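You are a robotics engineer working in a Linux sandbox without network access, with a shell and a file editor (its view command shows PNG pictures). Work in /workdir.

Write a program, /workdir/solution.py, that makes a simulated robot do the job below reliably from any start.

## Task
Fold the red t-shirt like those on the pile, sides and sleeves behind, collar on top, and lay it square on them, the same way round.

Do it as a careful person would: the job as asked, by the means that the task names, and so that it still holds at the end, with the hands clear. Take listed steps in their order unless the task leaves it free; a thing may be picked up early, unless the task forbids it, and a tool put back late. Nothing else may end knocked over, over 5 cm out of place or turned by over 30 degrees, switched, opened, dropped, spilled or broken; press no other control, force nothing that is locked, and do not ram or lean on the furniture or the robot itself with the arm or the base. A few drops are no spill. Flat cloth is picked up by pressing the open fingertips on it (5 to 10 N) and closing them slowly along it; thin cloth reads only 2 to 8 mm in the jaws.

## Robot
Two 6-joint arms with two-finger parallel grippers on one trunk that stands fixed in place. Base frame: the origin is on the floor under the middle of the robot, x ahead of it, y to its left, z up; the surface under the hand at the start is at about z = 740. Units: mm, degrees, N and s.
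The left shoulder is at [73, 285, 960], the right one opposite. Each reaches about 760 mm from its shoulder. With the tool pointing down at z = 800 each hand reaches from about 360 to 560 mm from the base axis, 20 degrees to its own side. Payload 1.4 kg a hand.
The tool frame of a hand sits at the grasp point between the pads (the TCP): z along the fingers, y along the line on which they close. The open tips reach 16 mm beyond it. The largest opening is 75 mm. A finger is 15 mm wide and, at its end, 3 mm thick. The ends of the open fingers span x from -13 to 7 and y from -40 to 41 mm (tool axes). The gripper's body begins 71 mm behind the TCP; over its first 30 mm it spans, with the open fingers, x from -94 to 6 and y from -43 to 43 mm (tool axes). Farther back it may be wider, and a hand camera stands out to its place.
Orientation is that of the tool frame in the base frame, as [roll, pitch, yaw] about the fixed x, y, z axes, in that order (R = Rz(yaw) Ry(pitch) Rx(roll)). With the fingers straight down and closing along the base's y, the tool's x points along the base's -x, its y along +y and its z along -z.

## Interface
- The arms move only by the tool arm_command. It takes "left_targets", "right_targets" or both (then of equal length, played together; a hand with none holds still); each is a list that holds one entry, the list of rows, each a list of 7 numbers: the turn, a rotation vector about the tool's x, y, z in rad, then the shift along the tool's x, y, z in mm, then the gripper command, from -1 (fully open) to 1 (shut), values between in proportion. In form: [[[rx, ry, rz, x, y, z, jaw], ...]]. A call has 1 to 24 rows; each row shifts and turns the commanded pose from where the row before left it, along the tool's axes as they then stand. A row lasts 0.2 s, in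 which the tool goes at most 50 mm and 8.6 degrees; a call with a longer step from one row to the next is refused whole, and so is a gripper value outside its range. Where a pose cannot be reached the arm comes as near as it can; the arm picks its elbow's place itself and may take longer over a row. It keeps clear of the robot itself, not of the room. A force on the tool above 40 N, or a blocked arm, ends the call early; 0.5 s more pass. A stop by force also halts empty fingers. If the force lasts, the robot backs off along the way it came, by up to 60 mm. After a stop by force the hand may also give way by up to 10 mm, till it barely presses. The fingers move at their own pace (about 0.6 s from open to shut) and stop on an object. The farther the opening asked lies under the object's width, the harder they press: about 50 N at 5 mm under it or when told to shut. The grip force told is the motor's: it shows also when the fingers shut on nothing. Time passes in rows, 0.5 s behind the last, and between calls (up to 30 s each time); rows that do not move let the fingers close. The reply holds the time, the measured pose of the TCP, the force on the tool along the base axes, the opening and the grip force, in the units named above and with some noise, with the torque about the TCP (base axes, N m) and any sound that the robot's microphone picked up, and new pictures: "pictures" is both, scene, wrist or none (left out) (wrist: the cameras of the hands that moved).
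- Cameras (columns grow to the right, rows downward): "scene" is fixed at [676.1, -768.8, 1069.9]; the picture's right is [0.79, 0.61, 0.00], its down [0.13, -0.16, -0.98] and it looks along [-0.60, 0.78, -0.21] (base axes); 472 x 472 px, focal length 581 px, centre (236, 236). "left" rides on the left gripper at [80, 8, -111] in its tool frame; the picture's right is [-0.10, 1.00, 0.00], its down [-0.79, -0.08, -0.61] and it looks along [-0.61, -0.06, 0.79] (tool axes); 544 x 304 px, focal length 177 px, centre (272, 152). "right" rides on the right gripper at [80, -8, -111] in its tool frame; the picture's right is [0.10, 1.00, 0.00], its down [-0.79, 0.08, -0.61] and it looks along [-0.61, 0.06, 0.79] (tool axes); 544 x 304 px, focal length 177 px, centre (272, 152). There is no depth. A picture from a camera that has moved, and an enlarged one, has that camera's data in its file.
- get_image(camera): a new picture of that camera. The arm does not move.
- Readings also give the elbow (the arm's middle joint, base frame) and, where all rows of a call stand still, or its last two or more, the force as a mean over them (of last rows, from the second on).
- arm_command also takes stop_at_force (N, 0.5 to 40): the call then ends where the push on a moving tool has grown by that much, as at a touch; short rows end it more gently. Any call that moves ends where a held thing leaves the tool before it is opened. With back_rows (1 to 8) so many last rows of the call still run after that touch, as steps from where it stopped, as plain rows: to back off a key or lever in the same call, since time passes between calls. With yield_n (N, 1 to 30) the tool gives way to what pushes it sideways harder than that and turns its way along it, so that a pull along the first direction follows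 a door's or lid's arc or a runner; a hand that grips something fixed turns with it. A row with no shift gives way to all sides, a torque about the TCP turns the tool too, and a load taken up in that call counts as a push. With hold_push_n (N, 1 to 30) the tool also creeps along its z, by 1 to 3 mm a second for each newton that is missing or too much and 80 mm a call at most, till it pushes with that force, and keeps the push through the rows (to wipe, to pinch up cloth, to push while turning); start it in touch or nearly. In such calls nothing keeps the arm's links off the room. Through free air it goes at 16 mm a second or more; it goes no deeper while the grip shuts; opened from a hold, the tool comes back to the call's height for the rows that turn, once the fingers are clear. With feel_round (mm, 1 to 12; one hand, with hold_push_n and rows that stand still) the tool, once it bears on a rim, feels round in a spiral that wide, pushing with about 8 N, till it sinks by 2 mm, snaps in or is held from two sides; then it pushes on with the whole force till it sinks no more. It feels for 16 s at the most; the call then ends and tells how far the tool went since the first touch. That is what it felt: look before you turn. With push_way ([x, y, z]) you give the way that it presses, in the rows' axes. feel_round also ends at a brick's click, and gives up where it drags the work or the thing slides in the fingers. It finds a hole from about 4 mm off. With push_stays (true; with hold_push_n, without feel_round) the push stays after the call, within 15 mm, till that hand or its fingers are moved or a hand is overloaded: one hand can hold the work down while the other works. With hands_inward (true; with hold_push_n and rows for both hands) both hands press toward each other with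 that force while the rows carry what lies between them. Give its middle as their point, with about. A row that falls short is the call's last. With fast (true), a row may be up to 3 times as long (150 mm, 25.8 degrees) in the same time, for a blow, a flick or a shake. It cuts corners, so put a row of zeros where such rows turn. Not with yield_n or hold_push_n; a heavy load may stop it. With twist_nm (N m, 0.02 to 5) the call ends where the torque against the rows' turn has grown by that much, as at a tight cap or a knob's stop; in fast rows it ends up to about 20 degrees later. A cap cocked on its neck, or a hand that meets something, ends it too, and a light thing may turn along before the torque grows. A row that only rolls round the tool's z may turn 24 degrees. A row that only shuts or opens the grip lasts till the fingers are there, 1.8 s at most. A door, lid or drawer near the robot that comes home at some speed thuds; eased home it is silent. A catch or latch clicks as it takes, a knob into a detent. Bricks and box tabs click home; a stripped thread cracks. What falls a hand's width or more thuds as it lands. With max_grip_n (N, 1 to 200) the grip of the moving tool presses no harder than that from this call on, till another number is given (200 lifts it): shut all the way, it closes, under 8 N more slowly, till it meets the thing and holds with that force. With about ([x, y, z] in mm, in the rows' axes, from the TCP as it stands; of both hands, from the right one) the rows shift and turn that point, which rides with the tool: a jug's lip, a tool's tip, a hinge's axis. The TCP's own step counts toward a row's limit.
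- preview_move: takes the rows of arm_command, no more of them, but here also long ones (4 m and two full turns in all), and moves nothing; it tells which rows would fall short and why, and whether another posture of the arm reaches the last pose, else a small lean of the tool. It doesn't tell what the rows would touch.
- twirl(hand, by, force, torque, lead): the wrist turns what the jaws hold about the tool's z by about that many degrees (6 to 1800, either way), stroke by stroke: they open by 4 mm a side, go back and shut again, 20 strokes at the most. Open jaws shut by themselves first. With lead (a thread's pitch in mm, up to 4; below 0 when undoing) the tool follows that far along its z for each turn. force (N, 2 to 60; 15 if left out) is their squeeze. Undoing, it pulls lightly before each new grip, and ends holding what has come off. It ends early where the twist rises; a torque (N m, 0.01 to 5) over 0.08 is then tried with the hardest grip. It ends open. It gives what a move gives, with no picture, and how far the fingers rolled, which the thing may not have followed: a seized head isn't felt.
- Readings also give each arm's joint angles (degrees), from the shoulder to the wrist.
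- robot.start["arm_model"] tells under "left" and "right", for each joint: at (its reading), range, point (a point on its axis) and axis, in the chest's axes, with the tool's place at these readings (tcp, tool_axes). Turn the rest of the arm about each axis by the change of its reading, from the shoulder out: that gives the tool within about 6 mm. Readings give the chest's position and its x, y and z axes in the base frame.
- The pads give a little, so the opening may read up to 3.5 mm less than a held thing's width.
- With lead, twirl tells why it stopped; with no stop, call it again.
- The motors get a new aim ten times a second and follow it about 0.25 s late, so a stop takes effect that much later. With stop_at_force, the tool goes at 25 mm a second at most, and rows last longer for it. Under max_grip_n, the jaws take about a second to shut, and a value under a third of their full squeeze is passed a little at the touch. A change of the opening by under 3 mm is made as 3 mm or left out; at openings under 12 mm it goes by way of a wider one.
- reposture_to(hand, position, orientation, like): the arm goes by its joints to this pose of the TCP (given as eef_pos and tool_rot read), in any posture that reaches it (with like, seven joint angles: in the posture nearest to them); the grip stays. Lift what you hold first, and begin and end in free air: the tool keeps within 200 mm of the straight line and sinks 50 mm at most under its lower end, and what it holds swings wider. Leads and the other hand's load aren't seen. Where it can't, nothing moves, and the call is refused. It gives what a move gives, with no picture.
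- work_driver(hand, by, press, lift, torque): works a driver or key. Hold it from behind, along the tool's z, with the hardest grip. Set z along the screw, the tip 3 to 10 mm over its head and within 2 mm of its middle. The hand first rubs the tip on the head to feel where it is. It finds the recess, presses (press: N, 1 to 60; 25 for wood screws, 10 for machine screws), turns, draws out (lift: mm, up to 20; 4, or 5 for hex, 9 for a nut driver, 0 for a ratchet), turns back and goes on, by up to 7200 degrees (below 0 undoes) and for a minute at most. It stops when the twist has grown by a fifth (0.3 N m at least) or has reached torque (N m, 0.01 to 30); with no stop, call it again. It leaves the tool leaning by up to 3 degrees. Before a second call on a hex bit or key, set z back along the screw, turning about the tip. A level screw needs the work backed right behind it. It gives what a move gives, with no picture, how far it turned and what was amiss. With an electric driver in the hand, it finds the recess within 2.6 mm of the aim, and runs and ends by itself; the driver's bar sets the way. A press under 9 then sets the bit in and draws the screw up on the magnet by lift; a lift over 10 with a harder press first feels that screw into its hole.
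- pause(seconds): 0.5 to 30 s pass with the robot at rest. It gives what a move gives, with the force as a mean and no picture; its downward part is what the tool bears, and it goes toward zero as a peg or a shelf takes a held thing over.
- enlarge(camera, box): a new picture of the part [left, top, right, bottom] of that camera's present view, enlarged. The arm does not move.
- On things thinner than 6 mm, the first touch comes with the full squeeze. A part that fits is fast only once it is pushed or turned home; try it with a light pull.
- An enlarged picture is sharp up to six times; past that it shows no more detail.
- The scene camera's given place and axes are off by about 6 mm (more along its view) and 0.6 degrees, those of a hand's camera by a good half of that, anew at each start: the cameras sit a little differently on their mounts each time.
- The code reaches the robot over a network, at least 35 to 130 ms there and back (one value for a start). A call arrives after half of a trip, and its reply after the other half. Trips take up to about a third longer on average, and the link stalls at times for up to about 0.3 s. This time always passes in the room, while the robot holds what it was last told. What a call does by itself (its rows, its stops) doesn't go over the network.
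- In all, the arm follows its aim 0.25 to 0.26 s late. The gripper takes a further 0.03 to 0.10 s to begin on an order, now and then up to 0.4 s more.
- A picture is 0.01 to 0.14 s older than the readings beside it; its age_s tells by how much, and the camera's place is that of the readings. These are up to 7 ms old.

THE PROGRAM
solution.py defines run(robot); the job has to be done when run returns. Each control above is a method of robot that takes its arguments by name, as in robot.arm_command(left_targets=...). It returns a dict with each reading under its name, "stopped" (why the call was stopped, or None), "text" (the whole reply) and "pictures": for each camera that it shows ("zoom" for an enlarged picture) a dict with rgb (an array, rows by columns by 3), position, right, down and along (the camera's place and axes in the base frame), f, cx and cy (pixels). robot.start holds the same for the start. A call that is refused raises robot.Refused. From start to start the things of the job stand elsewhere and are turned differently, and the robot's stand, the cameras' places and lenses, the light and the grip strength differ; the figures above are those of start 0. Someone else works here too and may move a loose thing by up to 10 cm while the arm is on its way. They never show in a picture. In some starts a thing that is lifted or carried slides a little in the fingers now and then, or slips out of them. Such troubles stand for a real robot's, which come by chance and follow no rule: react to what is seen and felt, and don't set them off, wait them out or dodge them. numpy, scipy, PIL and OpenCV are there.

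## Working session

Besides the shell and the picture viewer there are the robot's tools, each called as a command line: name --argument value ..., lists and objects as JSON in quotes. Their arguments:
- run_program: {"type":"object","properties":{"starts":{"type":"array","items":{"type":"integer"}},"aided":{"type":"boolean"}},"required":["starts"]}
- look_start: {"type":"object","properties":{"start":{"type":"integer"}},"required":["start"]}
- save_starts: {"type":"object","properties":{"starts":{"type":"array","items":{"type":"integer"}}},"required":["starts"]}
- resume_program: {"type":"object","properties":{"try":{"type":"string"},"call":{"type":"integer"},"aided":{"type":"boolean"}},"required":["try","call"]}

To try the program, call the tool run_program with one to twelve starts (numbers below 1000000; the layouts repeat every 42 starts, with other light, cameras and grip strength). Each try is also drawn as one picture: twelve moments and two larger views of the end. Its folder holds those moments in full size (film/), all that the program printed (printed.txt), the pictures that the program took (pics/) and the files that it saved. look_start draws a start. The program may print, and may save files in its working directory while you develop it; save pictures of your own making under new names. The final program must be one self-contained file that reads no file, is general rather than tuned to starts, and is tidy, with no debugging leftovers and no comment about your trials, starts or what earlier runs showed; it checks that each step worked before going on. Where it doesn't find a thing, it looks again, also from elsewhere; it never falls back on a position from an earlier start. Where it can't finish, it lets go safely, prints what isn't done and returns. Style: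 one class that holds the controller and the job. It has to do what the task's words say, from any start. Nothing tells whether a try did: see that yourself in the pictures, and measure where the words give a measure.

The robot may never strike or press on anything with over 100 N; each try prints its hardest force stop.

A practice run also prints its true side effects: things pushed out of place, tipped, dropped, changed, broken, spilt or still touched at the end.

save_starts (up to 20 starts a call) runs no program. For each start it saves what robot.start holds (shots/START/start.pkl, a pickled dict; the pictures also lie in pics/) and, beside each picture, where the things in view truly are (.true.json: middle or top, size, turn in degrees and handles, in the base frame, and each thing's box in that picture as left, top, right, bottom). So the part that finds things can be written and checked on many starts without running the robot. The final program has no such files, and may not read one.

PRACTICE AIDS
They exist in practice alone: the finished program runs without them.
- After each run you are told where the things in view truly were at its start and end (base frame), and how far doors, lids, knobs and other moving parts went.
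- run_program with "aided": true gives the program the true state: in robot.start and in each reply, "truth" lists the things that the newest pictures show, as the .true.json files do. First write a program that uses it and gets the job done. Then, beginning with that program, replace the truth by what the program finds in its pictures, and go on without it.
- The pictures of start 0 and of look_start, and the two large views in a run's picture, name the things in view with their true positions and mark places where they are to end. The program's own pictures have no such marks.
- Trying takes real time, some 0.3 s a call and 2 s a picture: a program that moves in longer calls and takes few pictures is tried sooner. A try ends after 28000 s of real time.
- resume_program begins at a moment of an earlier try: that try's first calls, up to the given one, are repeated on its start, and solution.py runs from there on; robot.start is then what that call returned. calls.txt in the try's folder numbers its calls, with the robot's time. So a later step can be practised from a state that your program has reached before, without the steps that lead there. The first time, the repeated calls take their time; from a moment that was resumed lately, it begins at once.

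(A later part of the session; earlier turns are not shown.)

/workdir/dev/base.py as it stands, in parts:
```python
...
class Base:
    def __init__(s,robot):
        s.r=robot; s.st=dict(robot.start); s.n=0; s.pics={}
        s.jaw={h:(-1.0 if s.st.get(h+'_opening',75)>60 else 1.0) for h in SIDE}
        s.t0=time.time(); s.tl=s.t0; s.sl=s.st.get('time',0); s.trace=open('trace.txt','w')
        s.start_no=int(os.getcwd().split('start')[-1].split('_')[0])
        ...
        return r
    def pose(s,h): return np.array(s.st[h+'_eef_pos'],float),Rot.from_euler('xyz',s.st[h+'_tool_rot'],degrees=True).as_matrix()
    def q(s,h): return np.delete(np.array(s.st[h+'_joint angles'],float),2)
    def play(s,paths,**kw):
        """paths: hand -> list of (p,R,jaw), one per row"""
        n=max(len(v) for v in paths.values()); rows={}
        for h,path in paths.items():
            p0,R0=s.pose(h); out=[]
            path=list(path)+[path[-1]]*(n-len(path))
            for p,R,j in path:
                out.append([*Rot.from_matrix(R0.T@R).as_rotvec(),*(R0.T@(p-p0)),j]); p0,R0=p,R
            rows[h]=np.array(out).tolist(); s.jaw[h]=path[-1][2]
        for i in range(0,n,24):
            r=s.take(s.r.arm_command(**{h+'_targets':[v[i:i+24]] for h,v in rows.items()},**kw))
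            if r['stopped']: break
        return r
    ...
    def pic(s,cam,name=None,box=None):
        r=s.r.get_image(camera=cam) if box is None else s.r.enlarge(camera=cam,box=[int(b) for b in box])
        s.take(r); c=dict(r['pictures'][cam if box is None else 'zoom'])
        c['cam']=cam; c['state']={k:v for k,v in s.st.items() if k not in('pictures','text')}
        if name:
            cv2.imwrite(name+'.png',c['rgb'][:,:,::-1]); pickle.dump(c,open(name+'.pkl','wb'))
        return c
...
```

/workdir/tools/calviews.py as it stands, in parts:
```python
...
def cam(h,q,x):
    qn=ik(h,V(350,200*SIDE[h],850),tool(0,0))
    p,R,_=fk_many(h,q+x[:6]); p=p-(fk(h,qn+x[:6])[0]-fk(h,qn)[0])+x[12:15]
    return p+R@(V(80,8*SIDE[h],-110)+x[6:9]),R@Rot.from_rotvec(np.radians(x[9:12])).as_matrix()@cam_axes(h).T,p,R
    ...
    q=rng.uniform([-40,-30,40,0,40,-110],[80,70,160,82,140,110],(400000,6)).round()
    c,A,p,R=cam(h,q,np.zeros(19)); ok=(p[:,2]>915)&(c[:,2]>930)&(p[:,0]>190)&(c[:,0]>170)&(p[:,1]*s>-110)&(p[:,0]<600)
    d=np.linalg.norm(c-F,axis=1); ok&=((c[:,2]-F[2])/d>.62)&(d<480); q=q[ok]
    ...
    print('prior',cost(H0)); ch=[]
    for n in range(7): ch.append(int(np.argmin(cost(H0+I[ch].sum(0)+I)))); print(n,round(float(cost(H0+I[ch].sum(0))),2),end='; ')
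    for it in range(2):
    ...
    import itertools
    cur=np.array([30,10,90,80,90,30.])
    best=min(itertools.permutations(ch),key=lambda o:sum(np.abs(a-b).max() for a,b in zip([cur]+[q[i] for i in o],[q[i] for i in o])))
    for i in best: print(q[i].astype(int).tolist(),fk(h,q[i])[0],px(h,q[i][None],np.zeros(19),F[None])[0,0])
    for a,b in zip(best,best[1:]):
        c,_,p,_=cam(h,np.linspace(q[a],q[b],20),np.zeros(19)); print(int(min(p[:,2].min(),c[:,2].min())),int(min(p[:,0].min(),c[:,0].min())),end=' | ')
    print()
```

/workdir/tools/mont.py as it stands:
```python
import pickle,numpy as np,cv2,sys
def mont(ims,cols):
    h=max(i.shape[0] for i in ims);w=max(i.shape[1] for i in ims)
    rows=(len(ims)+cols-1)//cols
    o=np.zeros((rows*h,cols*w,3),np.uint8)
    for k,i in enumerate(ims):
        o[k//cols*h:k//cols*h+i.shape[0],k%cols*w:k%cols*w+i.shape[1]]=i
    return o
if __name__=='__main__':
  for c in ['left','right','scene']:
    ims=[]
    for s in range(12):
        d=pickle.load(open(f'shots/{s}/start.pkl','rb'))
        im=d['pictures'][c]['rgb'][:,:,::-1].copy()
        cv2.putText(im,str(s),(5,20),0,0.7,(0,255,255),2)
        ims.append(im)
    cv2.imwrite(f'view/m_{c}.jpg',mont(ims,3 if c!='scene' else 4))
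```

View /workdir/view/m.jpg

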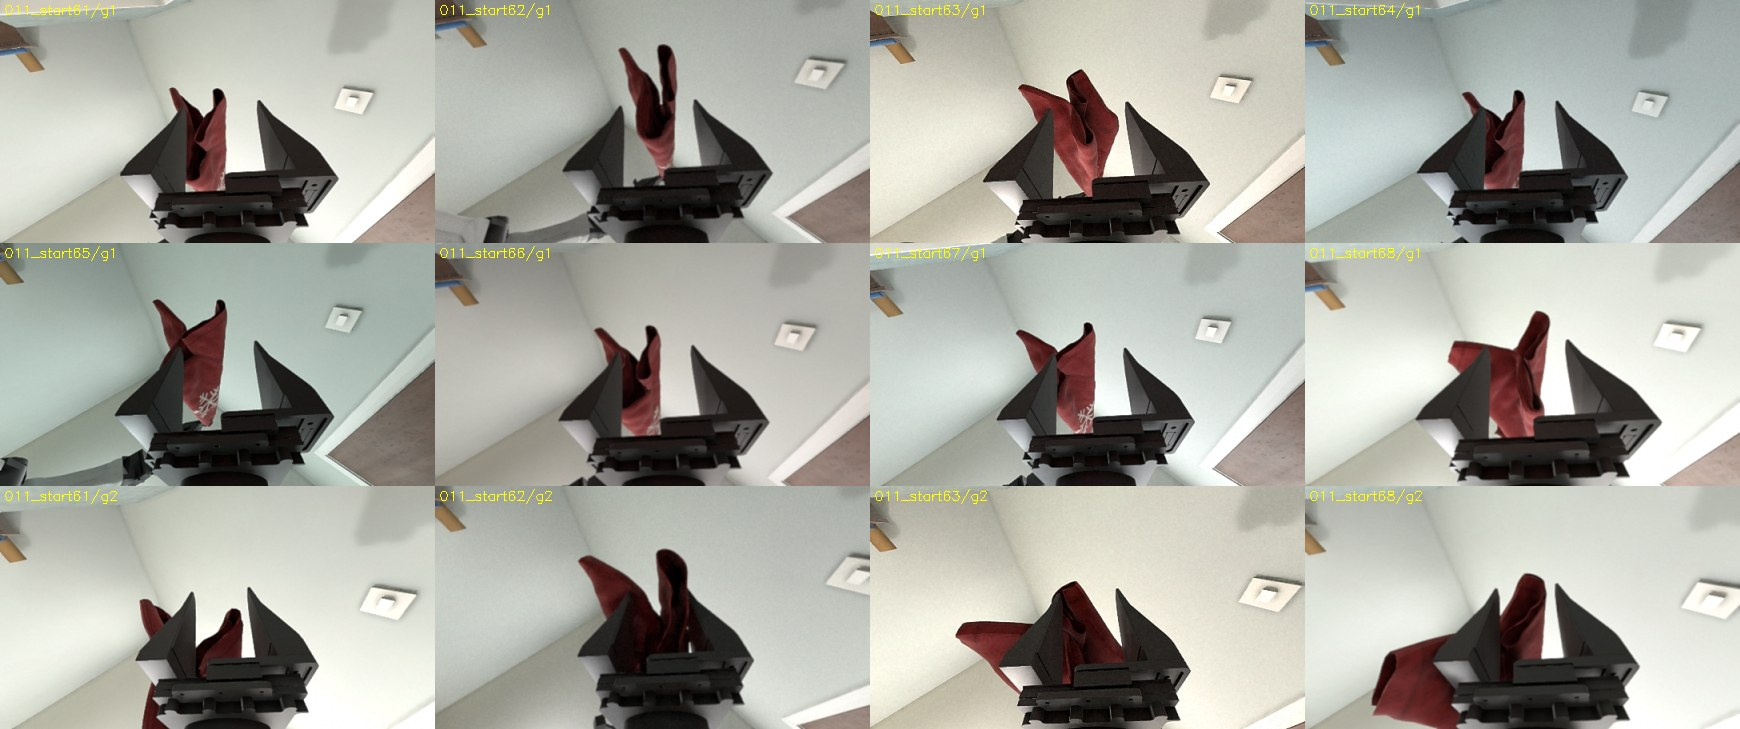

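```bash
cd /workdir; python3 - <<'E'
s=open('tools/calviews.py').read()
s=s.replace("range(7)","range(6)").replace("(p[:,0]>190)&(c[:,0]>170)","(p[:,0]>225)&(c[:,0]>200)").replace("(p[:,2]>915)","(p[:,2]>935)")
s=s.replace("    best=min(itertools.permutations(ch),key=lambda o:sum(np.abs(a-b).max() for a,b in zip([cur]+[q[i] for i in o],[q[i] for i in o])))",
"""    def cst(a,b):
        c,_,p,_=cam(h,np.linspace(a,b,20),np.zeros(19)); return np.abs(a-b).max()+10*max(0,915-min(p[:,2].min(),c[:,2].min()))+10*max(0,180-min(p[:,0].min(),c[:,0].min()))
    C={(i,j):cst(cur if i<0 else q[i],cur if j<0 else q[j]) for i in ch+[-1] for j in ch+[-1]}
    best=min(itertools.permutations(ch),key=lambda o:sum(C[a,b] for a,b in zip((-1,)+o,o+(-1,))))""")
s=s.replace("cur=np.array([30,10,90,80,90,30.])","cur=np.array([0,0,105,75,90,0.])")
s=s.replace("for a,b in zip(best,best[1:]):\n        c,_,p,_=cam(h,np.linspace(q[a],q[b],20)","qq=[cur]+[q[i] for i in best]+[cur]\n    for a,b in zip(qq,qq[1:]):\n        c,_,p,_=cam(h,np.linspace(a,b,20)")
open('tools/calviews.py','w').write(s)
E
python3 -W ignore tools/calviews.py | cut -c1-200; python3 - <<'E'
import pickle,numpy as np
P=np.array([[pickle.load(open(f'/workdir/shots/{n}/start.pkl','rb'))[k] for k in('left_eef_pos','right_eef_pos','chest position')] for n in range(42)]); print(P.min(0),P.max(0))
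E
```

```text
left 1436
view [[32.8 11.3 71.1 63.6 63.  90.9]]
prior 16.41161427560898
0 8.68; 1 5.41; 2 2.5; 3 1.9; 4 1.63; 5 1.44; final 1.3106983295622945 [0.6 0.4 0.4 0.3 0.1 0.4 1.2 1.6 0.8 0.2 0.2 0.3 4.  4.  4.  4.6 4.1 4.1 0.6]
[-21, -6, 123, 79, 43, 99] [ 302.5  231.  1013.2] [  8.9 -81.7]
[45, 22, 55, 74, 84, 107] [ 350.   -73.8 1119. ] [ 98.4 -48. ]
[34, -3, 89, 51, 66, 86] [ 319.9   -5.3 1146.3] [130.1 -61. ]
[36, 6, 125, 2, 59, -91] [393.8  -1.8 944.4] [-119.3  -20. ]
[25, 39, 61, 72, 92, -32] [465.9 142.8 939.4] [-149.4  -28.4]
[77, 11, 114, 76, 134, -100] [260.1  85.5 972.3] [138.2 -32.3]
974 202 | 1013 272 | 1118 221 | 944 213 | 925 393 | 939 255 | 965 208 | 
right 1372
view [[-90.2  -3.6 140.4  57.8  37.   83. ]]
prior 30.893161944772903
0 15.23; 1 7.45; 2 4.55; 3 3.96; 4 3.71; 5 3.51; final 3.403149012904115 [0.6 0.4 0.3 0.3 0.2 0.4 1.1 1.4 0.9 0.2 0.3 0.3 4.  4.  4.  4.4 4.1 4.2 0.6]
[-39, -3, 138, 67, 45, 101] [ 284.9 -291.4  940.3] [-39.7 -89.1]
[-30, -5, 136, 27, 41, 108] [ 388.3 -312.8  972.1] [-162.1  -80.7]
[20, 11, 123, 11, 53, 105] [391.6 -36.6 950.1] [-112.8  -20.4]
[44, 37, 49, 71, 85, 99] [ 392.3  101.2 1033.3] [-135.7  -38.2]
[55, 34, 73, 79, 131, -2] [354.  -72.5 971.7] [124.5 -14.3]
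[20, -23, 149, 10, 50, -102] [ 331.8 -122.3  949.1] [ 67.7 -48.7]
940 202 | 938 284 | 950 329 | 950 313 | 956 239 | 928 261 | 929 208 | 
[[ 2.679e+02 -3.860e+01  9.843e+02]
 [ 2.271e+02 -4.416e+02  9.857e+02]
 [-2.000e-01 -2.000e-01  9.598e+02]] [[ 3.0710e+02  3.0160e+02  1.0287e+03]
 [ 3.3520e+02 -2.8480e+02  1.0308e+03]
 [ 2.0000e-01  2.0000e-01  9.6020e+02]]
```

```bash
cd /workdir; cat > dev/core.py <<'E'
"""Fold the red t-shirt from the basket and lay it on the pile of folded ones."""
from collections import namedtuple

import cv2
import numpy as np
from scipy.ndimage import map_coordinates
from scipy.optimize import least_squares, minimize
from scipy.signal import find_peaks
from scipy.spatial.transform import Rotation, Slerp

UP = np.array([0.0, 0.0, 1.0])
SIDE = {"left": 1.0, "right": -1.0}

# The arm: links (mm), the bend built into the forearm and the joints' ranges (degrees).
UPPER_ARM, FOREARM, WRIST, HAND, BEND = 264.0, 252.3, 74.0, np.array([44.0, 0.0, 166.4]), 13.76
LOW = np.array([-148.0, -88, 2, -88, 2, -118])
HIGH = np.array([173.0, 118, 175, 88, 178, 118])
FINGER = 16.0
WIDEST = 75.0
REST = np.array([-15.0, 0, 105, 70, 90, 0])
# Postures that show the table in front of the robot from many sides.
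SURVEY = {
    "left": [[-21, -6, 123, 79, 43, 99], [45, 22, 55, 74, 84, 107], [34, -3, 89, 51, 66, 86],
             [36, 6, 125, 2, 59, -91], [25, 39, 61, 72, 92, -32], [77, 11, 114, 76, 134, -100]],
    "right": [[-39, -3, 138, 67, 45, 101], [-30, -5, 136, 27, 41, 108], [20, 11, 123, 11, 53, 105],
              [44, 37, 49, 71, 85, 99], [55, 34, 73, 79, 131, -2], [20, -23, 149, 10, 50, -102]],
}
# Spread of an arm's errors: joint zeros, camera shift, camera turn, shift of the whole arm.
ERROR_SPREAD = np.repeat([0.6, 2.5, 3.5, 0.35, 4.0], 3)

# The table and what stands on it. Charts of it have 1 mm pixels, columns along x, rows along y.
TABLE, PILE_TOP, RIM = 740.0, 779.0, 820.0
CHART_ORIGIN, CHART_SIZE = np.array([100.0, -1060.0]), (700, 1340)
BASKET_HALF = np.array([148.0, 113.0])

View = namedtuple("View", "rgb eye axes focal centre free")
Place = namedtuple("Place", "middle angle")


class Setback(Exception):
    """A step did not work out."""


def vec(*values):
    return np.array(values, float)


def unit(v):
    return np.asarray(v, float) / max(np.linalg.norm(v), 1e-9)


def turn(axis, degrees):
    return Rotation.from_rotvec(unit(axis) * np.radians(degrees)).as_matrix()


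def heading(degrees):
    a = np.radians(degrees)
    return np.stack([np.cos(a), np.sin(a), 0 * a], -1)


def angle_of(v):
    return np.degrees(np.arctan2(v[1], v[0]))


def level(point, z):
    return vec(point[0], point[1], z)


def tool(yaw, lean):
    """Tool axes with the fingers down, leaning toward the heading yaw and closing across it."""
    return turn(UP, yaw) @ turn([0, 1, 0], 180 - lean)


def foot(hand):
    return vec(60, 300 * SIDE[hand], 960)


def bearing(hand, point):
    return angle_of(point - foot(hand))


def forward(hand, q):
    """Place and axes of the tool for one set of joint angles or for an array of sets."""
    q, s = np.asarray(q, float), -SIDE[hand]
    out, pitch = heading(s * q[..., 0]), q[..., 1:4].sum(-1)
    place = foot(hand) + 20 * out
    for length, slope in ((UPPER_ARM, q[..., 1]), (FOREARM, q[..., 1] + q[..., 2] - BEND), (WRIST, pitch)):
        slope = np.radians(slope)[..., None]
        place = place + length * (out * np.sin(slope) + UP * np.cos(slope))
    arm = Rotation.from_euler("ZY", np.stack([s * q[..., 0], pitch], -1), degrees=True)
    wrist = Rotation.from_euler("XZ", np.stack([s * (q[..., 4] - 90), s * q[..., 5]], -1), degrees=True)
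    axes = (arm * wrist).as_matrix()
    return place + axes @ HAND, axes


def inverse(hand, place, axes):
    """Joint angles for a tool pose; out of reach, the arm is stretched toward it."""
    s, w = -SIDE[hand], place - axes @ HAND - foot(hand)
    yaw = angle_of(w)
    out = heading(yaw)
    pitch = (np.degrees(np.arctan2(axes[:, 2] @ out, axes[2, 2])) + 60) % 360 - 60
    m = tool(yaw, 180 - pitch).T @ axes
    u, v = w @ out - 20 - WRIST * np.sin(np.radians(pitch)), w[2] - WRIST * np.cos(np.radians(pitch))
    elbow = np.arccos(np.clip((u * u + v * v - UPPER_ARM ** 2 - FOREARM ** 2) / (2 * UPPER_ARM * FOREARM), -1, 1))
    lift = np.degrees(np.arctan2(u, v) - np.arctan2(FOREARM * np.sin(elbow), UPPER_ARM + FOREARM * np.cos(elbow)))
    elbow = np.degrees(elbow) + BEND
    return vec(s * yaw, lift, elbow, pitch - lift - elbow, 90 + s * np.degrees(np.arctan2(-m[1, 2], m[2, 2])),
               s * np.degrees(np.arctan2(-m[0, 1], m[0, 0])))


def slack(q):
    """Degrees left to the nearest joint limit or to a stretched elbow."""
    return min((q - LOW).min(), (HIGH - q).min(), q[2] - BEND - 12)


def drift(hand, error):
    """Shift of an arm with these errors; its readings agree with the room in front of its foot."""
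    q = vec(20, 15, 115, 50, 90, 20)
    return error[12:] + forward(hand, q)[0] - forward(hand, q + error[:6])[0]


def corrected(view, hand, q, error):
    """The view with the camera where it truly is on an arm with these errors."""
    (p0, a0), (p1, a1) = forward(hand, q), forward(hand, q + error[:6])
    mount = Rotation.from_rotvec(np.radians(error[9:12])).as_matrix()
    return view._replace(eye=p1 + drift(hand, error) + a1 @ (a0.T @ (view.eye - p0) + error[6:9]),
                         axes=view.axes @ a0 @ mount.T @ a1.T)


def project(view, points):
    d = (points - view.eye) @ view.axes.T
    return view.centre + view.focal * d[..., :2] / np.maximum(d[..., 2:], 1e-3)


def rays(view, pixels):
    d = (np.asarray(pixels, float) - view.centre) / view.focal
    return np.concatenate([d, np.ones_like(d[..., :1])], -1) @ view.axes


def finger_clearance(u, v, opening=0.0):
    """How far a direction (in pixels from a hand camera's centre) lies clear of the gripper."""
    return np.minimum(70 - v, np.maximum(-34 - v, 0.85 * (abs(u) - 0.65 * (v + 34 + opening))))


def chart(view, z):
    """The picture spread out on the level z, and where it shows that level."""
    x, y = np.meshgrid(*(o + np.arange(n, dtype=np.float32) for o, n in zip(CHART_ORIGIN, CHART_SIZE)))
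    uv = project(view, np.stack([x, y, np.full_like(x, z)], -1)).astype(np.float32) - 0.5
    uv = np.clip(uv, -9, 9999)
    return cv2.remap(view.rgb, uv, None, cv2.INTER_LINEAR), cv2.remap(view.free, uv, None, cv2.INTER_NEAREST) > 0


def is_red(rgb):
    r, g, b = np.moveaxis(rgb.astype(np.float32), -1, 0)
    return (r - g > 0.27 * (r + g + 20)) & (r > 1.3 * b) & (g < 1.25 * b + 8)


def outlines(mask, least):
    """Outlines of the patches of a mask that cover at least so many pixels, the largest first."""
    found = cv2.findContours(mask.astype(np.uint8), cv2.RETR_EXTERNAL, cv2.CHAIN_APPROX_NONE)[0]
    return sorted((c[:, 0] for c in found if cv2.contourArea(c) >= least), key=cv2.contourArea, reverse=True)


def filled(outline, shape):
    return cv2.drawContours(np.zeros(shape[:2], np.uint8), [outline], 0, 1, -1) > 0


def middle_of(mask):
    return np.argwhere(mask).mean(0)[::-1] + CHART_ORIGIN


def whiteness(rgb, patch):
    """How much lighter than the cloth each pixel inside a red patch is."""
    green = rgb[..., 1].astype(np.float32) + 1
    inside = cv2.erode(patch.astype(np.uint8), np.ones((7, 7), np.uint8))
    return np.clip(green / np.median(green[patch & is_red(rgb)]) - 1.3, 0, 1.5) * inside


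def printed_patch(rgb):
    """The red patch of a chart that bears the most print, and that print."""
    patches = [filled(o, rgb.shape) for o in outlines(is_red(rgb), 15000)]
    prints = [whiteness(rgb, patch) for patch in patches]
    best = max(zip(patches, prints), key=lambda pair: (pair[1] > 0.5).sum(), default=None)
    return best if best and (best[1] > 0.5).sum() > 2000 else None


def match_print(pattern, white):
    """The affine map that lays the pattern on the print in a chart, or None."""
    warp = np.float32(np.c_[np.eye(2), middle_of(white > 0.5) - CHART_ORIGIN - (len(pattern) - 1) / 2])
    try:
        for blur in (4, 2):
            score, warp = cv2.findTransformECC(cv2.GaussianBlur(pattern, (0, 0), blur),
                                               cv2.GaussianBlur(white, (0, 0), blur), warp, cv2.MOTION_AFFINE)
    except cv2.error:
        return None
    return warp if score > 0.88 else None


def fit_rim(views, near):
    """Place of the basket whose rim, a thin light line, is best seen around a point, or None."""
    total, count = 0.0, 1e-3
    for view in views:
        rgb, seen = chart(view, RIM)
        light = np.log(cv2.GaussianBlur(rgb.min(2).astype(np.float32), (0, 0), 1.2) + 20)
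        ridge = cv2.morphologyEx(light, cv2.MORPH_TOPHAT, np.ones((13, 13), np.uint8))
        total, count = total + np.minimum(ridge, 0.15) * seen, count + seen
    ridge = np.float32(total / count)
    along = np.linspace(-0.85, 0.85, 24)
    rim = np.concatenate([np.c_[along, s + 0 * along][:, ::k] for s in (-1, 1) for k in (-1, 1)]) * BASKET_HALF

    def support(image, poses):
        u, v = heading(poses[:, 2:])[..., :2], heading(poses[:, 2:] + 90)[..., :2]
        points = poses[:, None, :2] + rim[:, :1] * u + rim[:, 1:] * v - CHART_ORIGIN
        values = map_coordinates(image, [points[..., 1], points[..., 0]], order=1)
        return np.sqrt(values.reshape(len(poses), 4, -1).mean(2) + 1e-3).mean(1) ** 2

    steps = np.arange(-70, 71, 5.0)
    poses = np.stack(np.meshgrid(near[0] + steps, near[1] + steps, np.arange(-130, 50, 3.0)), -1).reshape(-1, 3)
    best = poses[np.argmax(support(cv2.GaussianBlur(ridge, (0, 0), 3), poses))]
    fit = minimize(lambda x: -support(ridge, x[None])[0], best, method="Nelder-Mead",
                   options={"initial_simplex": best + np.r_[np.zeros((1, 3)), np.diag([3, 3, 1.5])]})
    return Place(level(fit.x, RIM), fit.x[2]) if -fit.fun > 0.05 else None


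def low_tip(view, axis, across):
    """Ray to the leftmost of the lowest tips of cloth that hangs along the plumb line through axis."""
    found = outlines(is_red(view.rgb) & (view.free > 0), 300)
    if not found:
        return None
    normal, ray = np.cross(across, UP), rays(view, found[0] + 0.5)
    points = view.eye + ray * ((axis - view.eye) @ normal / (ray @ normal))[:, None]
    first = np.argmax(points[:, 2])
    points, ray = np.roll(points, -first, 0), np.roll(ray, -first, 0)
    tips = [i for i in find_peaks(-points[:, 2], prominence=12)[0] if points[i, 2] < points[:, 2].min() + 60]
    return unit(ray[max(tips, key=lambda i: points[i] @ across)]) if tips else None


def crossing(eyes, directions):
    """The point nearest to all rays, and the most by which one misses it."""
    across = [np.eye(3) - np.outer(d, d) for d in directions]
    point = np.linalg.lstsq(sum(across), sum(a @ e for a, e in zip(across, eyes)), rcond=None)[0]
    return point, max(np.linalg.norm(a @ (point - e)) for a, e in zip(across, eyes))


def area(middle, half_x, half_y, z):
    return np.array([vec(middle[0] + i * half_x, middle[1] + j * half_y, z) for i in (-1, 0, 1) for j in (-1, 0, 1)])


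class ShirtFolder:
    """Drives both arms in the room's true frame and does the job with them."""

    def __init__(self, robot):
        self.robot = robot
        self.state = dict(robot.start)
        self.error = {hand: np.zeros(15) for hand in SIDE}
        self.jaw = {hand: min(self.state[hand + "_opening"], WIDEST) for hand in SIDE}
        self.mount = {}
        for hand in SIDE:
            picture, (place, axes) = robot.start["pictures"][hand], self.read_pose(hand)
            self.mount[hand] = (axes.T @ (picture["position"] - place),
                                np.array([picture[k] for k in ("right", "down", "along")]) @ axes)

    # ---- Moving ----

    def call(self, name, **arguments):
        reply = getattr(self.robot, name)(**arguments)
        self.state.update(reply)
        return reply

    def read_pose(self, hand):
        axes = Rotation.from_euler("xyz", self.state[hand + "_tool_rot"], degrees=True).as_matrix()
        return vec(*self.state[hand + "_eef_pos"]), axes

    def joints(self, hand):
        return inverse(hand, *self.read_pose(hand))

    def pose(self, hand, q=None):
        """True place and axes of the fingertips, now or at these joint readings."""
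        place, axes = forward(hand, (self.joints(hand) if q is None else q) + self.error[hand][:6])
        return place + drift(hand, self.error[hand]) + FINGER * axes[..., 2], axes

    def solve(self, hand, tip, axes):
        """Joint readings that put the fingertips there, leaning the tool as far as the reach asks."""
        tip, hinge = tip - drift(hand, self.error[hand]), heading(bearing(hand, tip) - 90)
        tried = []
        for lean in sorted(range(-60, 91), key=abs):
            leant = turn(hinge, lean) @ axes
            tried.append(inverse(hand, tip - FINGER * leant[:, 2], leant) - self.error[hand][:6])
            if slack(tried[-1]) >= 3:
                return tried[-1]
        raise Setback(f"the {hand} hand cannot reach {tip.round()}")

    def send(self, rows, **options):
        for i in range(0, max(map(len, rows.values())), 24):
            reply = self.call("arm_command", **{h + "_targets": [r[i:i + 24]] for h, r in rows.items()}, **options)
            if reply["stopped"]:
                raise Setback(reply["stopped"].split(";")[0])

    def follow(self, tracks, step=44.0):
        """Go through finely spaced joint readings, the hands in time with each other."""
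        poses = {hand: forward(hand, track) for hand, track in tracks.items()}
        poses = {hand: (p, Rotation.from_matrix(a)) for hand, (p, a) in poses.items()}
        cost = np.max([np.maximum(np.linalg.norm(np.diff(p, axis=0), axis=1) / step,
                                  np.degrees((r[:-1].inv() * r[1:]).magnitude()) / 8) for p, r in poses.values()], 0)
        clock = np.r_[0, np.cumsum(cost + 1e-6)]
        ticks = np.linspace(0, clock[-1], int(np.ceil(clock[-1])) + 1)
        rows = {}
        for hand, (p, r) in poses.items():
            p, r = np.array([np.interp(ticks, clock, c) for c in p.T]).T, Slerp(clock, r)(ticks)
            rows[hand] = np.c_[(r[:-1].inv() * r[1:]).as_rotvec(), r[:-1].inv().apply(np.diff(p, axis=0)),
                               np.full(len(ticks) - 1, 1 - 2 * self.jaw[hand] / WIDEST)].tolist()
        self.send(rows)

    def swing(self, postures):
        """Go to joint readings by turning the joints evenly."""
        self.follow({hand: np.linspace(self.joints(hand), q, 40) for hand, q in postures.items()})

    def travel(self, ways, step=44.0):
        """Take the fingertips along straight lines through poses, as many for each hand."""
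        tracks = {}
        for hand, way in ways.items():
            tracks[hand] = [self.joints(hand)]
            for (p0, a0), (p1, a1) in zip([self.pose(hand)] + way, way):
                spin = Rotation.from_matrix(a0.T @ a1).as_rotvec()
                for t in np.linspace(0, 1, 13)[1:]:
                    axes = a0 @ Rotation.from_rotvec(t * spin).as_matrix()
                    tracks[hand].append(self.solve(hand, p0 + t * (p1 - p0), axes))
        self.follow(tracks, step)

    def settle(self, goals, within=3.5):
        """Take up what the soft joints have left short of these poses."""
        for _ in range(2):
            short = {h: [g] for h, g in goals.items() if np.linalg.norm(self.pose(h)[0] - g[0]) > within}
            if short:
                self.travel(short)

    def jaws(self, openings, rows=1, **options):
        """Bring the jaws to these openings over so many rows while the tools stand still."""
        steps = {hand: np.linspace(self.jaw[hand], opening, rows + 1)[1:] for hand, opening in openings.items()}
        self.jaw.update(openings)
        self.send({h: [[0.0] * 6 + [1 - 2 * float(o) / WIDEST] for o in s] for h, s in steps.items()}, **options)

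    def holds(self, hand):
        return self.jaw[hand] == 0 and self.state[hand + "_opening"] > 0.8

    # ---- Seeing ----

    def snap(self, hand, points=None):
        """A view from a hand's camera, enlarged to the points if any are given."""
        picture = self.call("get_image", camera=hand)["pictures"][hand]
        view = self.as_view(hand, picture)
        if points is not None:
            uv = project(view, points)
            box = np.r_[np.maximum(uv.min(0) - 12, 0), np.minimum(uv.max(0) + 12, view.rgb.shape[1::-1])]
            view = self.as_view(hand, self.call("enlarge", camera=hand, box=[int(b) for b in box])["pictures"]["zoom"])
        return view

    def as_view(self, hand, picture):
        view = View(picture["rgb"], vec(*picture["position"]), np.array([picture[k] for k in ("right", "down", "along")]),
                    picture["f"], vec(picture["cx"], picture["cy"]), None)
        pixels = np.stack(np.meshgrid(*map(np.arange, view.rgb.shape[1::-1])), -1)
        d = rays(view, pixels) @ self.read_pose(hand)[1] @ self.mount[hand][1].T
        free = finger_clearance(*np.moveaxis(177 * d[..., :2] / d[..., 2:], -1, 0), self.jaw[hand]) > 0
        return corrected(view._replace(free=free.astype(np.uint8)), hand, self.joints(hand), self.error[hand])

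    def viewpoint(self, hand, points, lowest=930.0):
        """Joint readings from which the camera sees level points large, squarely and clear of the fingers."""
        offset, camera = self.mount[hand]
        low, high = np.maximum(LOW + 6, [-95, -35, 35, -90, 35, -120]), np.minimum(HIGH - 6, [75, 120, 180, 90, 145, 120])

        def merit(q):
            tip, axes = self.pose(hand, q)
            eye = tip + axes @ (offset - FINGER * UP)
            d = points - eye[:, None]
            seen = d @ axes @ camera.T
            u, v = np.moveaxis(177 * seen[..., :2] / np.maximum(seen[..., 2:], 1), -1, 0)
            margin = np.minimum(np.minimum(250 - abs(u), v + 150), finger_clearance(u, v)).min(1)
            distance = np.linalg.norm(d, axis=2)
            facing = np.maximum(-d[..., 2] / distance, 1e-6)
            return ((np.log(facing / distance ** 2) + 2 * facing).mean(1) + 0.1 * np.minimum(margin - 6, 0)
                    - 0.05 * np.maximum(lowest - np.minimum(tip[:, 2], eye[:, 2] - 20), 0)
                    - 0.05 * np.maximum(160 - np.minimum(tip[:, 0], eye[:, 0]), 0) - 0.002 * abs(q - REST).max(1))

        random = np.random.default_rng(0)
        q = random.uniform(low, high, (4000, 6))
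        for spread in (15, 10, 6, 4, 2, 1):
            q = q[np.argsort(-merit(q))[:30]]
            q = np.clip(np.r_[q, np.repeat(q, 30, 0) + random.normal(0, spread, (900, 6))], low, high)
        return q[np.argmax(merit(q))]

    def look(self, hand, points):
        self.jaw[hand] = 0.0
        self.swing({hand: self.viewpoint(hand, points)})
        return self.snap(hand, points)

    def rest(self, *hands):
        self.swing({hand: REST for hand in hands})

    def calibrate(self):
        """Find both arms' errors from the print on the pile as it shows from many postures."""
        self.error = {hand: np.zeros(15) for hand in SIDE}
        self.jaw = {hand: 0.0 for hand in SIDE}
        self.rest(*SIDE)
        shots = []
        for hand in SIDE:
            for posture in SURVEY[hand]:
                self.swing({hand: posture})
                view = self.snap(hand)
                found = printed_patch(chart(view, PILE_TOP)[0])
                if found:
                    shots.append((hand, self.joints(hand), view, found[1]))
            self.rest(hand)
        return self.fit_errors(shots)

    def fit_errors(self, shots):
        marks = 40.0 * np.array([(0, 0), (1, 0), (-1, 0), (0, 1), (0, -1)])
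        seen = []
        for *_, white in sorted(shots, key=lambda shot: -shot[2].axes[2, 2] ** 2)[:4]:
            pattern = cv2.getRectSubPix(white, (161, 161), tuple(middle_of(white > 0.5) - CHART_ORIGIN))
            warps = [(shot, match_print(pattern, shot[3])) for shot in shots]
            seen = max(seen, [(hand, q, view, np.c_[marks + 80, np.ones(5)] @ warp.T + CHART_ORIGIN)
                              for (hand, q, view, _), warp in warps if warp is not None], key=len)
            if len(seen) == len(shots):
                break
        if min(sum(shot[0] == hand for shot in seen) for hand in SIDE) < 4:
            return None

        def misfit(x):
            points = x[30:33] + np.c_[marks @ (np.eye(2) + x[33:].reshape(2, 2)), np.zeros(5)]
            error = dict(zip(SIDE, x[:30].reshape(2, 15)))
            pixels = [project(corrected(view, hand, q, error[hand]), points)
                      - project(view, np.c_[spots, np.full(5, PILE_TOP)]) for hand, q, view, spots in seen]
            return np.r_[np.ravel(pixels) / 0.7, x[:30] / np.tile(ERROR_SPREAD, 2), (x[32] - PILE_TOP) / 3]

        fit = least_squares(misfit, np.r_[np.zeros(30), seen[0][3][0], PILE_TOP, np.zeros(4)], x_scale="jac")
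        self.fit = fit
        if np.std(fit.fun[:-31]) > 1.5:
            return None
        self.error = dict(zip(SIDE, fit.x[:30].reshape(2, 15)))
        return fit.x[30:33]
E
cat > tools/t1.py <<'E'
import sys,glob,pickle,time; sys.path.insert(0,'/workdir/dev')
from core import *
np.set_printoptions(precision=1,suppress=True,linewidth=200)
class R: pass
def mk(n):
    r=R(); r.start=pickle.load(open(f'/workdir/shots/{n%42}/start.pkl','rb')); return ShirtFolder(r)
if __name__=='__main__':
  for s in (56,57,58,59):
    f=mk(s); f.jaw={h:0. for h in SIDE}; shots=[]; views=[]
    res=pickle.load(open('/tmp/cal.pkl','rb')); t=time.time()
    for h in SIDE:
        for l in res[s,h][::2][:7]:
            c=pickle.load(open(l[0],'rb')); f.state.update(c['state']); v=f.as_view(h,c); p=printed_patch(chart(v,PILE_TOP)[0])
            if p: shots.append((h,f.joints(h),v,p[1]))
    P=f.fit_errors(shots); print(s,len(shots),len(f.fit.fun[:-31])//10,P-l[2]['centre'],f.fit.fun[:-31].std(),f.error,'%.1fs'%(time.time()-t))
    for n in (0,4,5,6,23):
        c=pickle.load(open(f'runs/010_start{s}/cal_right_{n:02d}.pkl','rb')); f.state.update(c['state']); v=f.as_view('right',c)
        B=[t for t in c['state']['truth'] if 'basket' in t['name']]
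        if not B: continue
        B=B[0]; t=time.time(); b=fit_rim([v],np.array(B['centre'])+[22,-13,0]); print('   ',n,b and (b.middle[:2]-B['centre'][:2],round((b.angle-B['yaw']+90)%180-90,1)),'%.1fs'%(time.time()-t))
E
python3 -W ignore tools/t1.py
```

```text
56 11 11 [-52.8   7.6   6.8] 0.3403385084030934 {'left': array([ 0.5, -0.3, -0.1, -0.7,  0.5,  0.2,  2.5,  0.2, -5.1,  0.2, -0.1, -0. , -1.3,  0.8,  0.6]), 'right': array([ 0.3,  0.1,  0.2,  0.9,  1.9, -1.3, -0.7,  0.6,  0.3, -0.1, -0. , -0. ,  1.3, -0.8,  1.5])} 1.9s
    0 (array([-5. ,  2.6]), np.float64(-0.4)) 0.4s
    4 None 0.4s
    5 None 0.4s
    6 (array([-4.3, -0.9]), np.float64(-0.0)) 0.4s
    23 (array([-6.4,  1. ]), np.float64(-0.8)) 0.4s
57 12 12 [-46.4  -0.9   6.9] 0.39853797992546774 {'left': array([-0. ,  0.4,  0.4,  2.9,  0.7, -6.1,  1.8,  2.7, -2.5,  0.4, -0.2,  0.1,  1.7,  4.5, -2.4]), 'right': array([ 0.3, -0. , -0.1,  1.5,  2.2, -2.6, -1.3, -4.4, -3.3,  0. , -0.4,  0. , -1.7, -4.5,  4.4])} 1.7s
    0 (array([ -2.5, -11. ]), np.float64(0.4)) 0.4s
    4 None 0.3s
    5 (array([-6.3, -9.1]), np.float64(0.4)) 0.4s
    6 None 0.3s
    23 None 0.3s
58 9 9 [-52.6  -4.5   6.8] 0.3640839701500211 {'left': array([ 0.1,  0.1,  0.2,  2.4, -0.3, -3.4,  0.9, -3. ,  4.1,  0.1,  0.2,  0.2,  0.6,  4. ,  3.6]), 'right': array([ 0.2,  0.3,  0. ,  2.6,  2.1, -0.8, -1.1, -2.6,  2. ,  0.1, -0.3,  0. , -0.6, -4. , -1.5])} 1.4s
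    0 (array([-8.8, -2. ]), np.float64(-1.2)) 0.4s
    4 None 0.3s
    5 (array([-9.4, -4.3]), np.float64(-0.7)) 0.3s
    6 (array([-6.6, -2. ]), np.float64(-1.2)) 0.3s
    23 (array([-13.5,   3.4]), np.float64(-2.2)) 0.3s
59 11 11 [-50.1  -2.5   6.8] 0.37607527032614047 {'left': array([-0. ,  0.2,  1. , -2.6, -1.5,  2.6,  1.4,  0.4, -1.3, -0.4, -0.1, -0. , -0.8,  1.1, -0. ]), 'right': array([-0.1,  0.4, -0.2,  0.3,  0. ,  0.1,  2.7,  0.4, -0.6, -0.1, -0.1, -0. ,  0.8, -1.1,  2.2])} 1.5s
    0 (array([18.9, 45. ]), np.float64(-89.5)) 0.4s
    4 None 0.3s
    5 (array([ 0. , -1.9]), np.float64(-0.1)) 0.4s
    6 (array([-0.4, -3.7]), np.float64(0.2)) 0.3s
    23 None 0.3s
```

```bash
cd /workdir; cat > tools/t2.py <<'E'
import sys; sys.path.insert(0,'/workdir/tools')
from t1 import *
from mont import mont
ims=[]
for s in range(60,72):
    f=mk(s); f.jaw={h:0. for h in SIDE}
    c=pickle.load(open(f'runs/011_start{s}/b.pkl','rb')); f.state.update(c['state']); view=f.as_view('right',c)
    B=[t for t in c['state']['truth'] if 'basket' in t['name']][0]
    b=fit_rim([view],np.array(B['centre'])+[10,0,0]); print(s,b and (b.middle[:2]-B['centre'][:2],round((b.angle-B['yaw']+90)%180-90,1)))
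    rgb,seen=chart(view,RIM)
    light = np.log(cv2.GaussianBlur(rgb.min(2).astype(np.float32), (0, 0), 1.2) + 20)
    ridge = cv2.morphologyEx(light, cv2.MORPH_TOPHAT, np.ones((13, 13), np.uint8))
    x,y=(np.array(B['centre'][:2])-CHART_ORIGIN).astype(int)
    a=np.dstack([np.clip(ridge*1000,0,255)*seen]*3).astype('u1')
    ims+= [cv2.resize(i[y-190:y+190,x-220:x+220],None,fx=.55,fy=.55,interpolation=cv2.INTER_AREA) for i in(rgb[...,::-1],a)]
cv2.imwrite('view/m.jpg',mont(ims,6))
E
python3 -W ignore tools/t2.py
```

```text
60 (array([-6.1, -3.2]), np.float64(-2.9))
61 (array([2.1, 0.2]), np.float64(0.7))
62 (array([  3.6, -17.2]), np.float64(-0.1))
63 (array([10.8, -2.3]), np.float64(-0.9))
64 (array([-1. , -3.5]), np.float64(-2.2))
65 (array([-3.3,  5.6]), np.float64(-0.3))
66 (array([-4.8, -6.8]), np.float64(0.5))
67 (array([-1. , -1.1]), np.float64(1.5))
68 (array([-2.3, -3.3]), np.float64(-3.8))
69 (array([ -8.5, -14.7]), np.float64(-1.3))
70 (array([-5. ,  3.8]), np.float64(-0.7))
71 (array([ 9.8, 16.8]), np.float64(-0.9))
```

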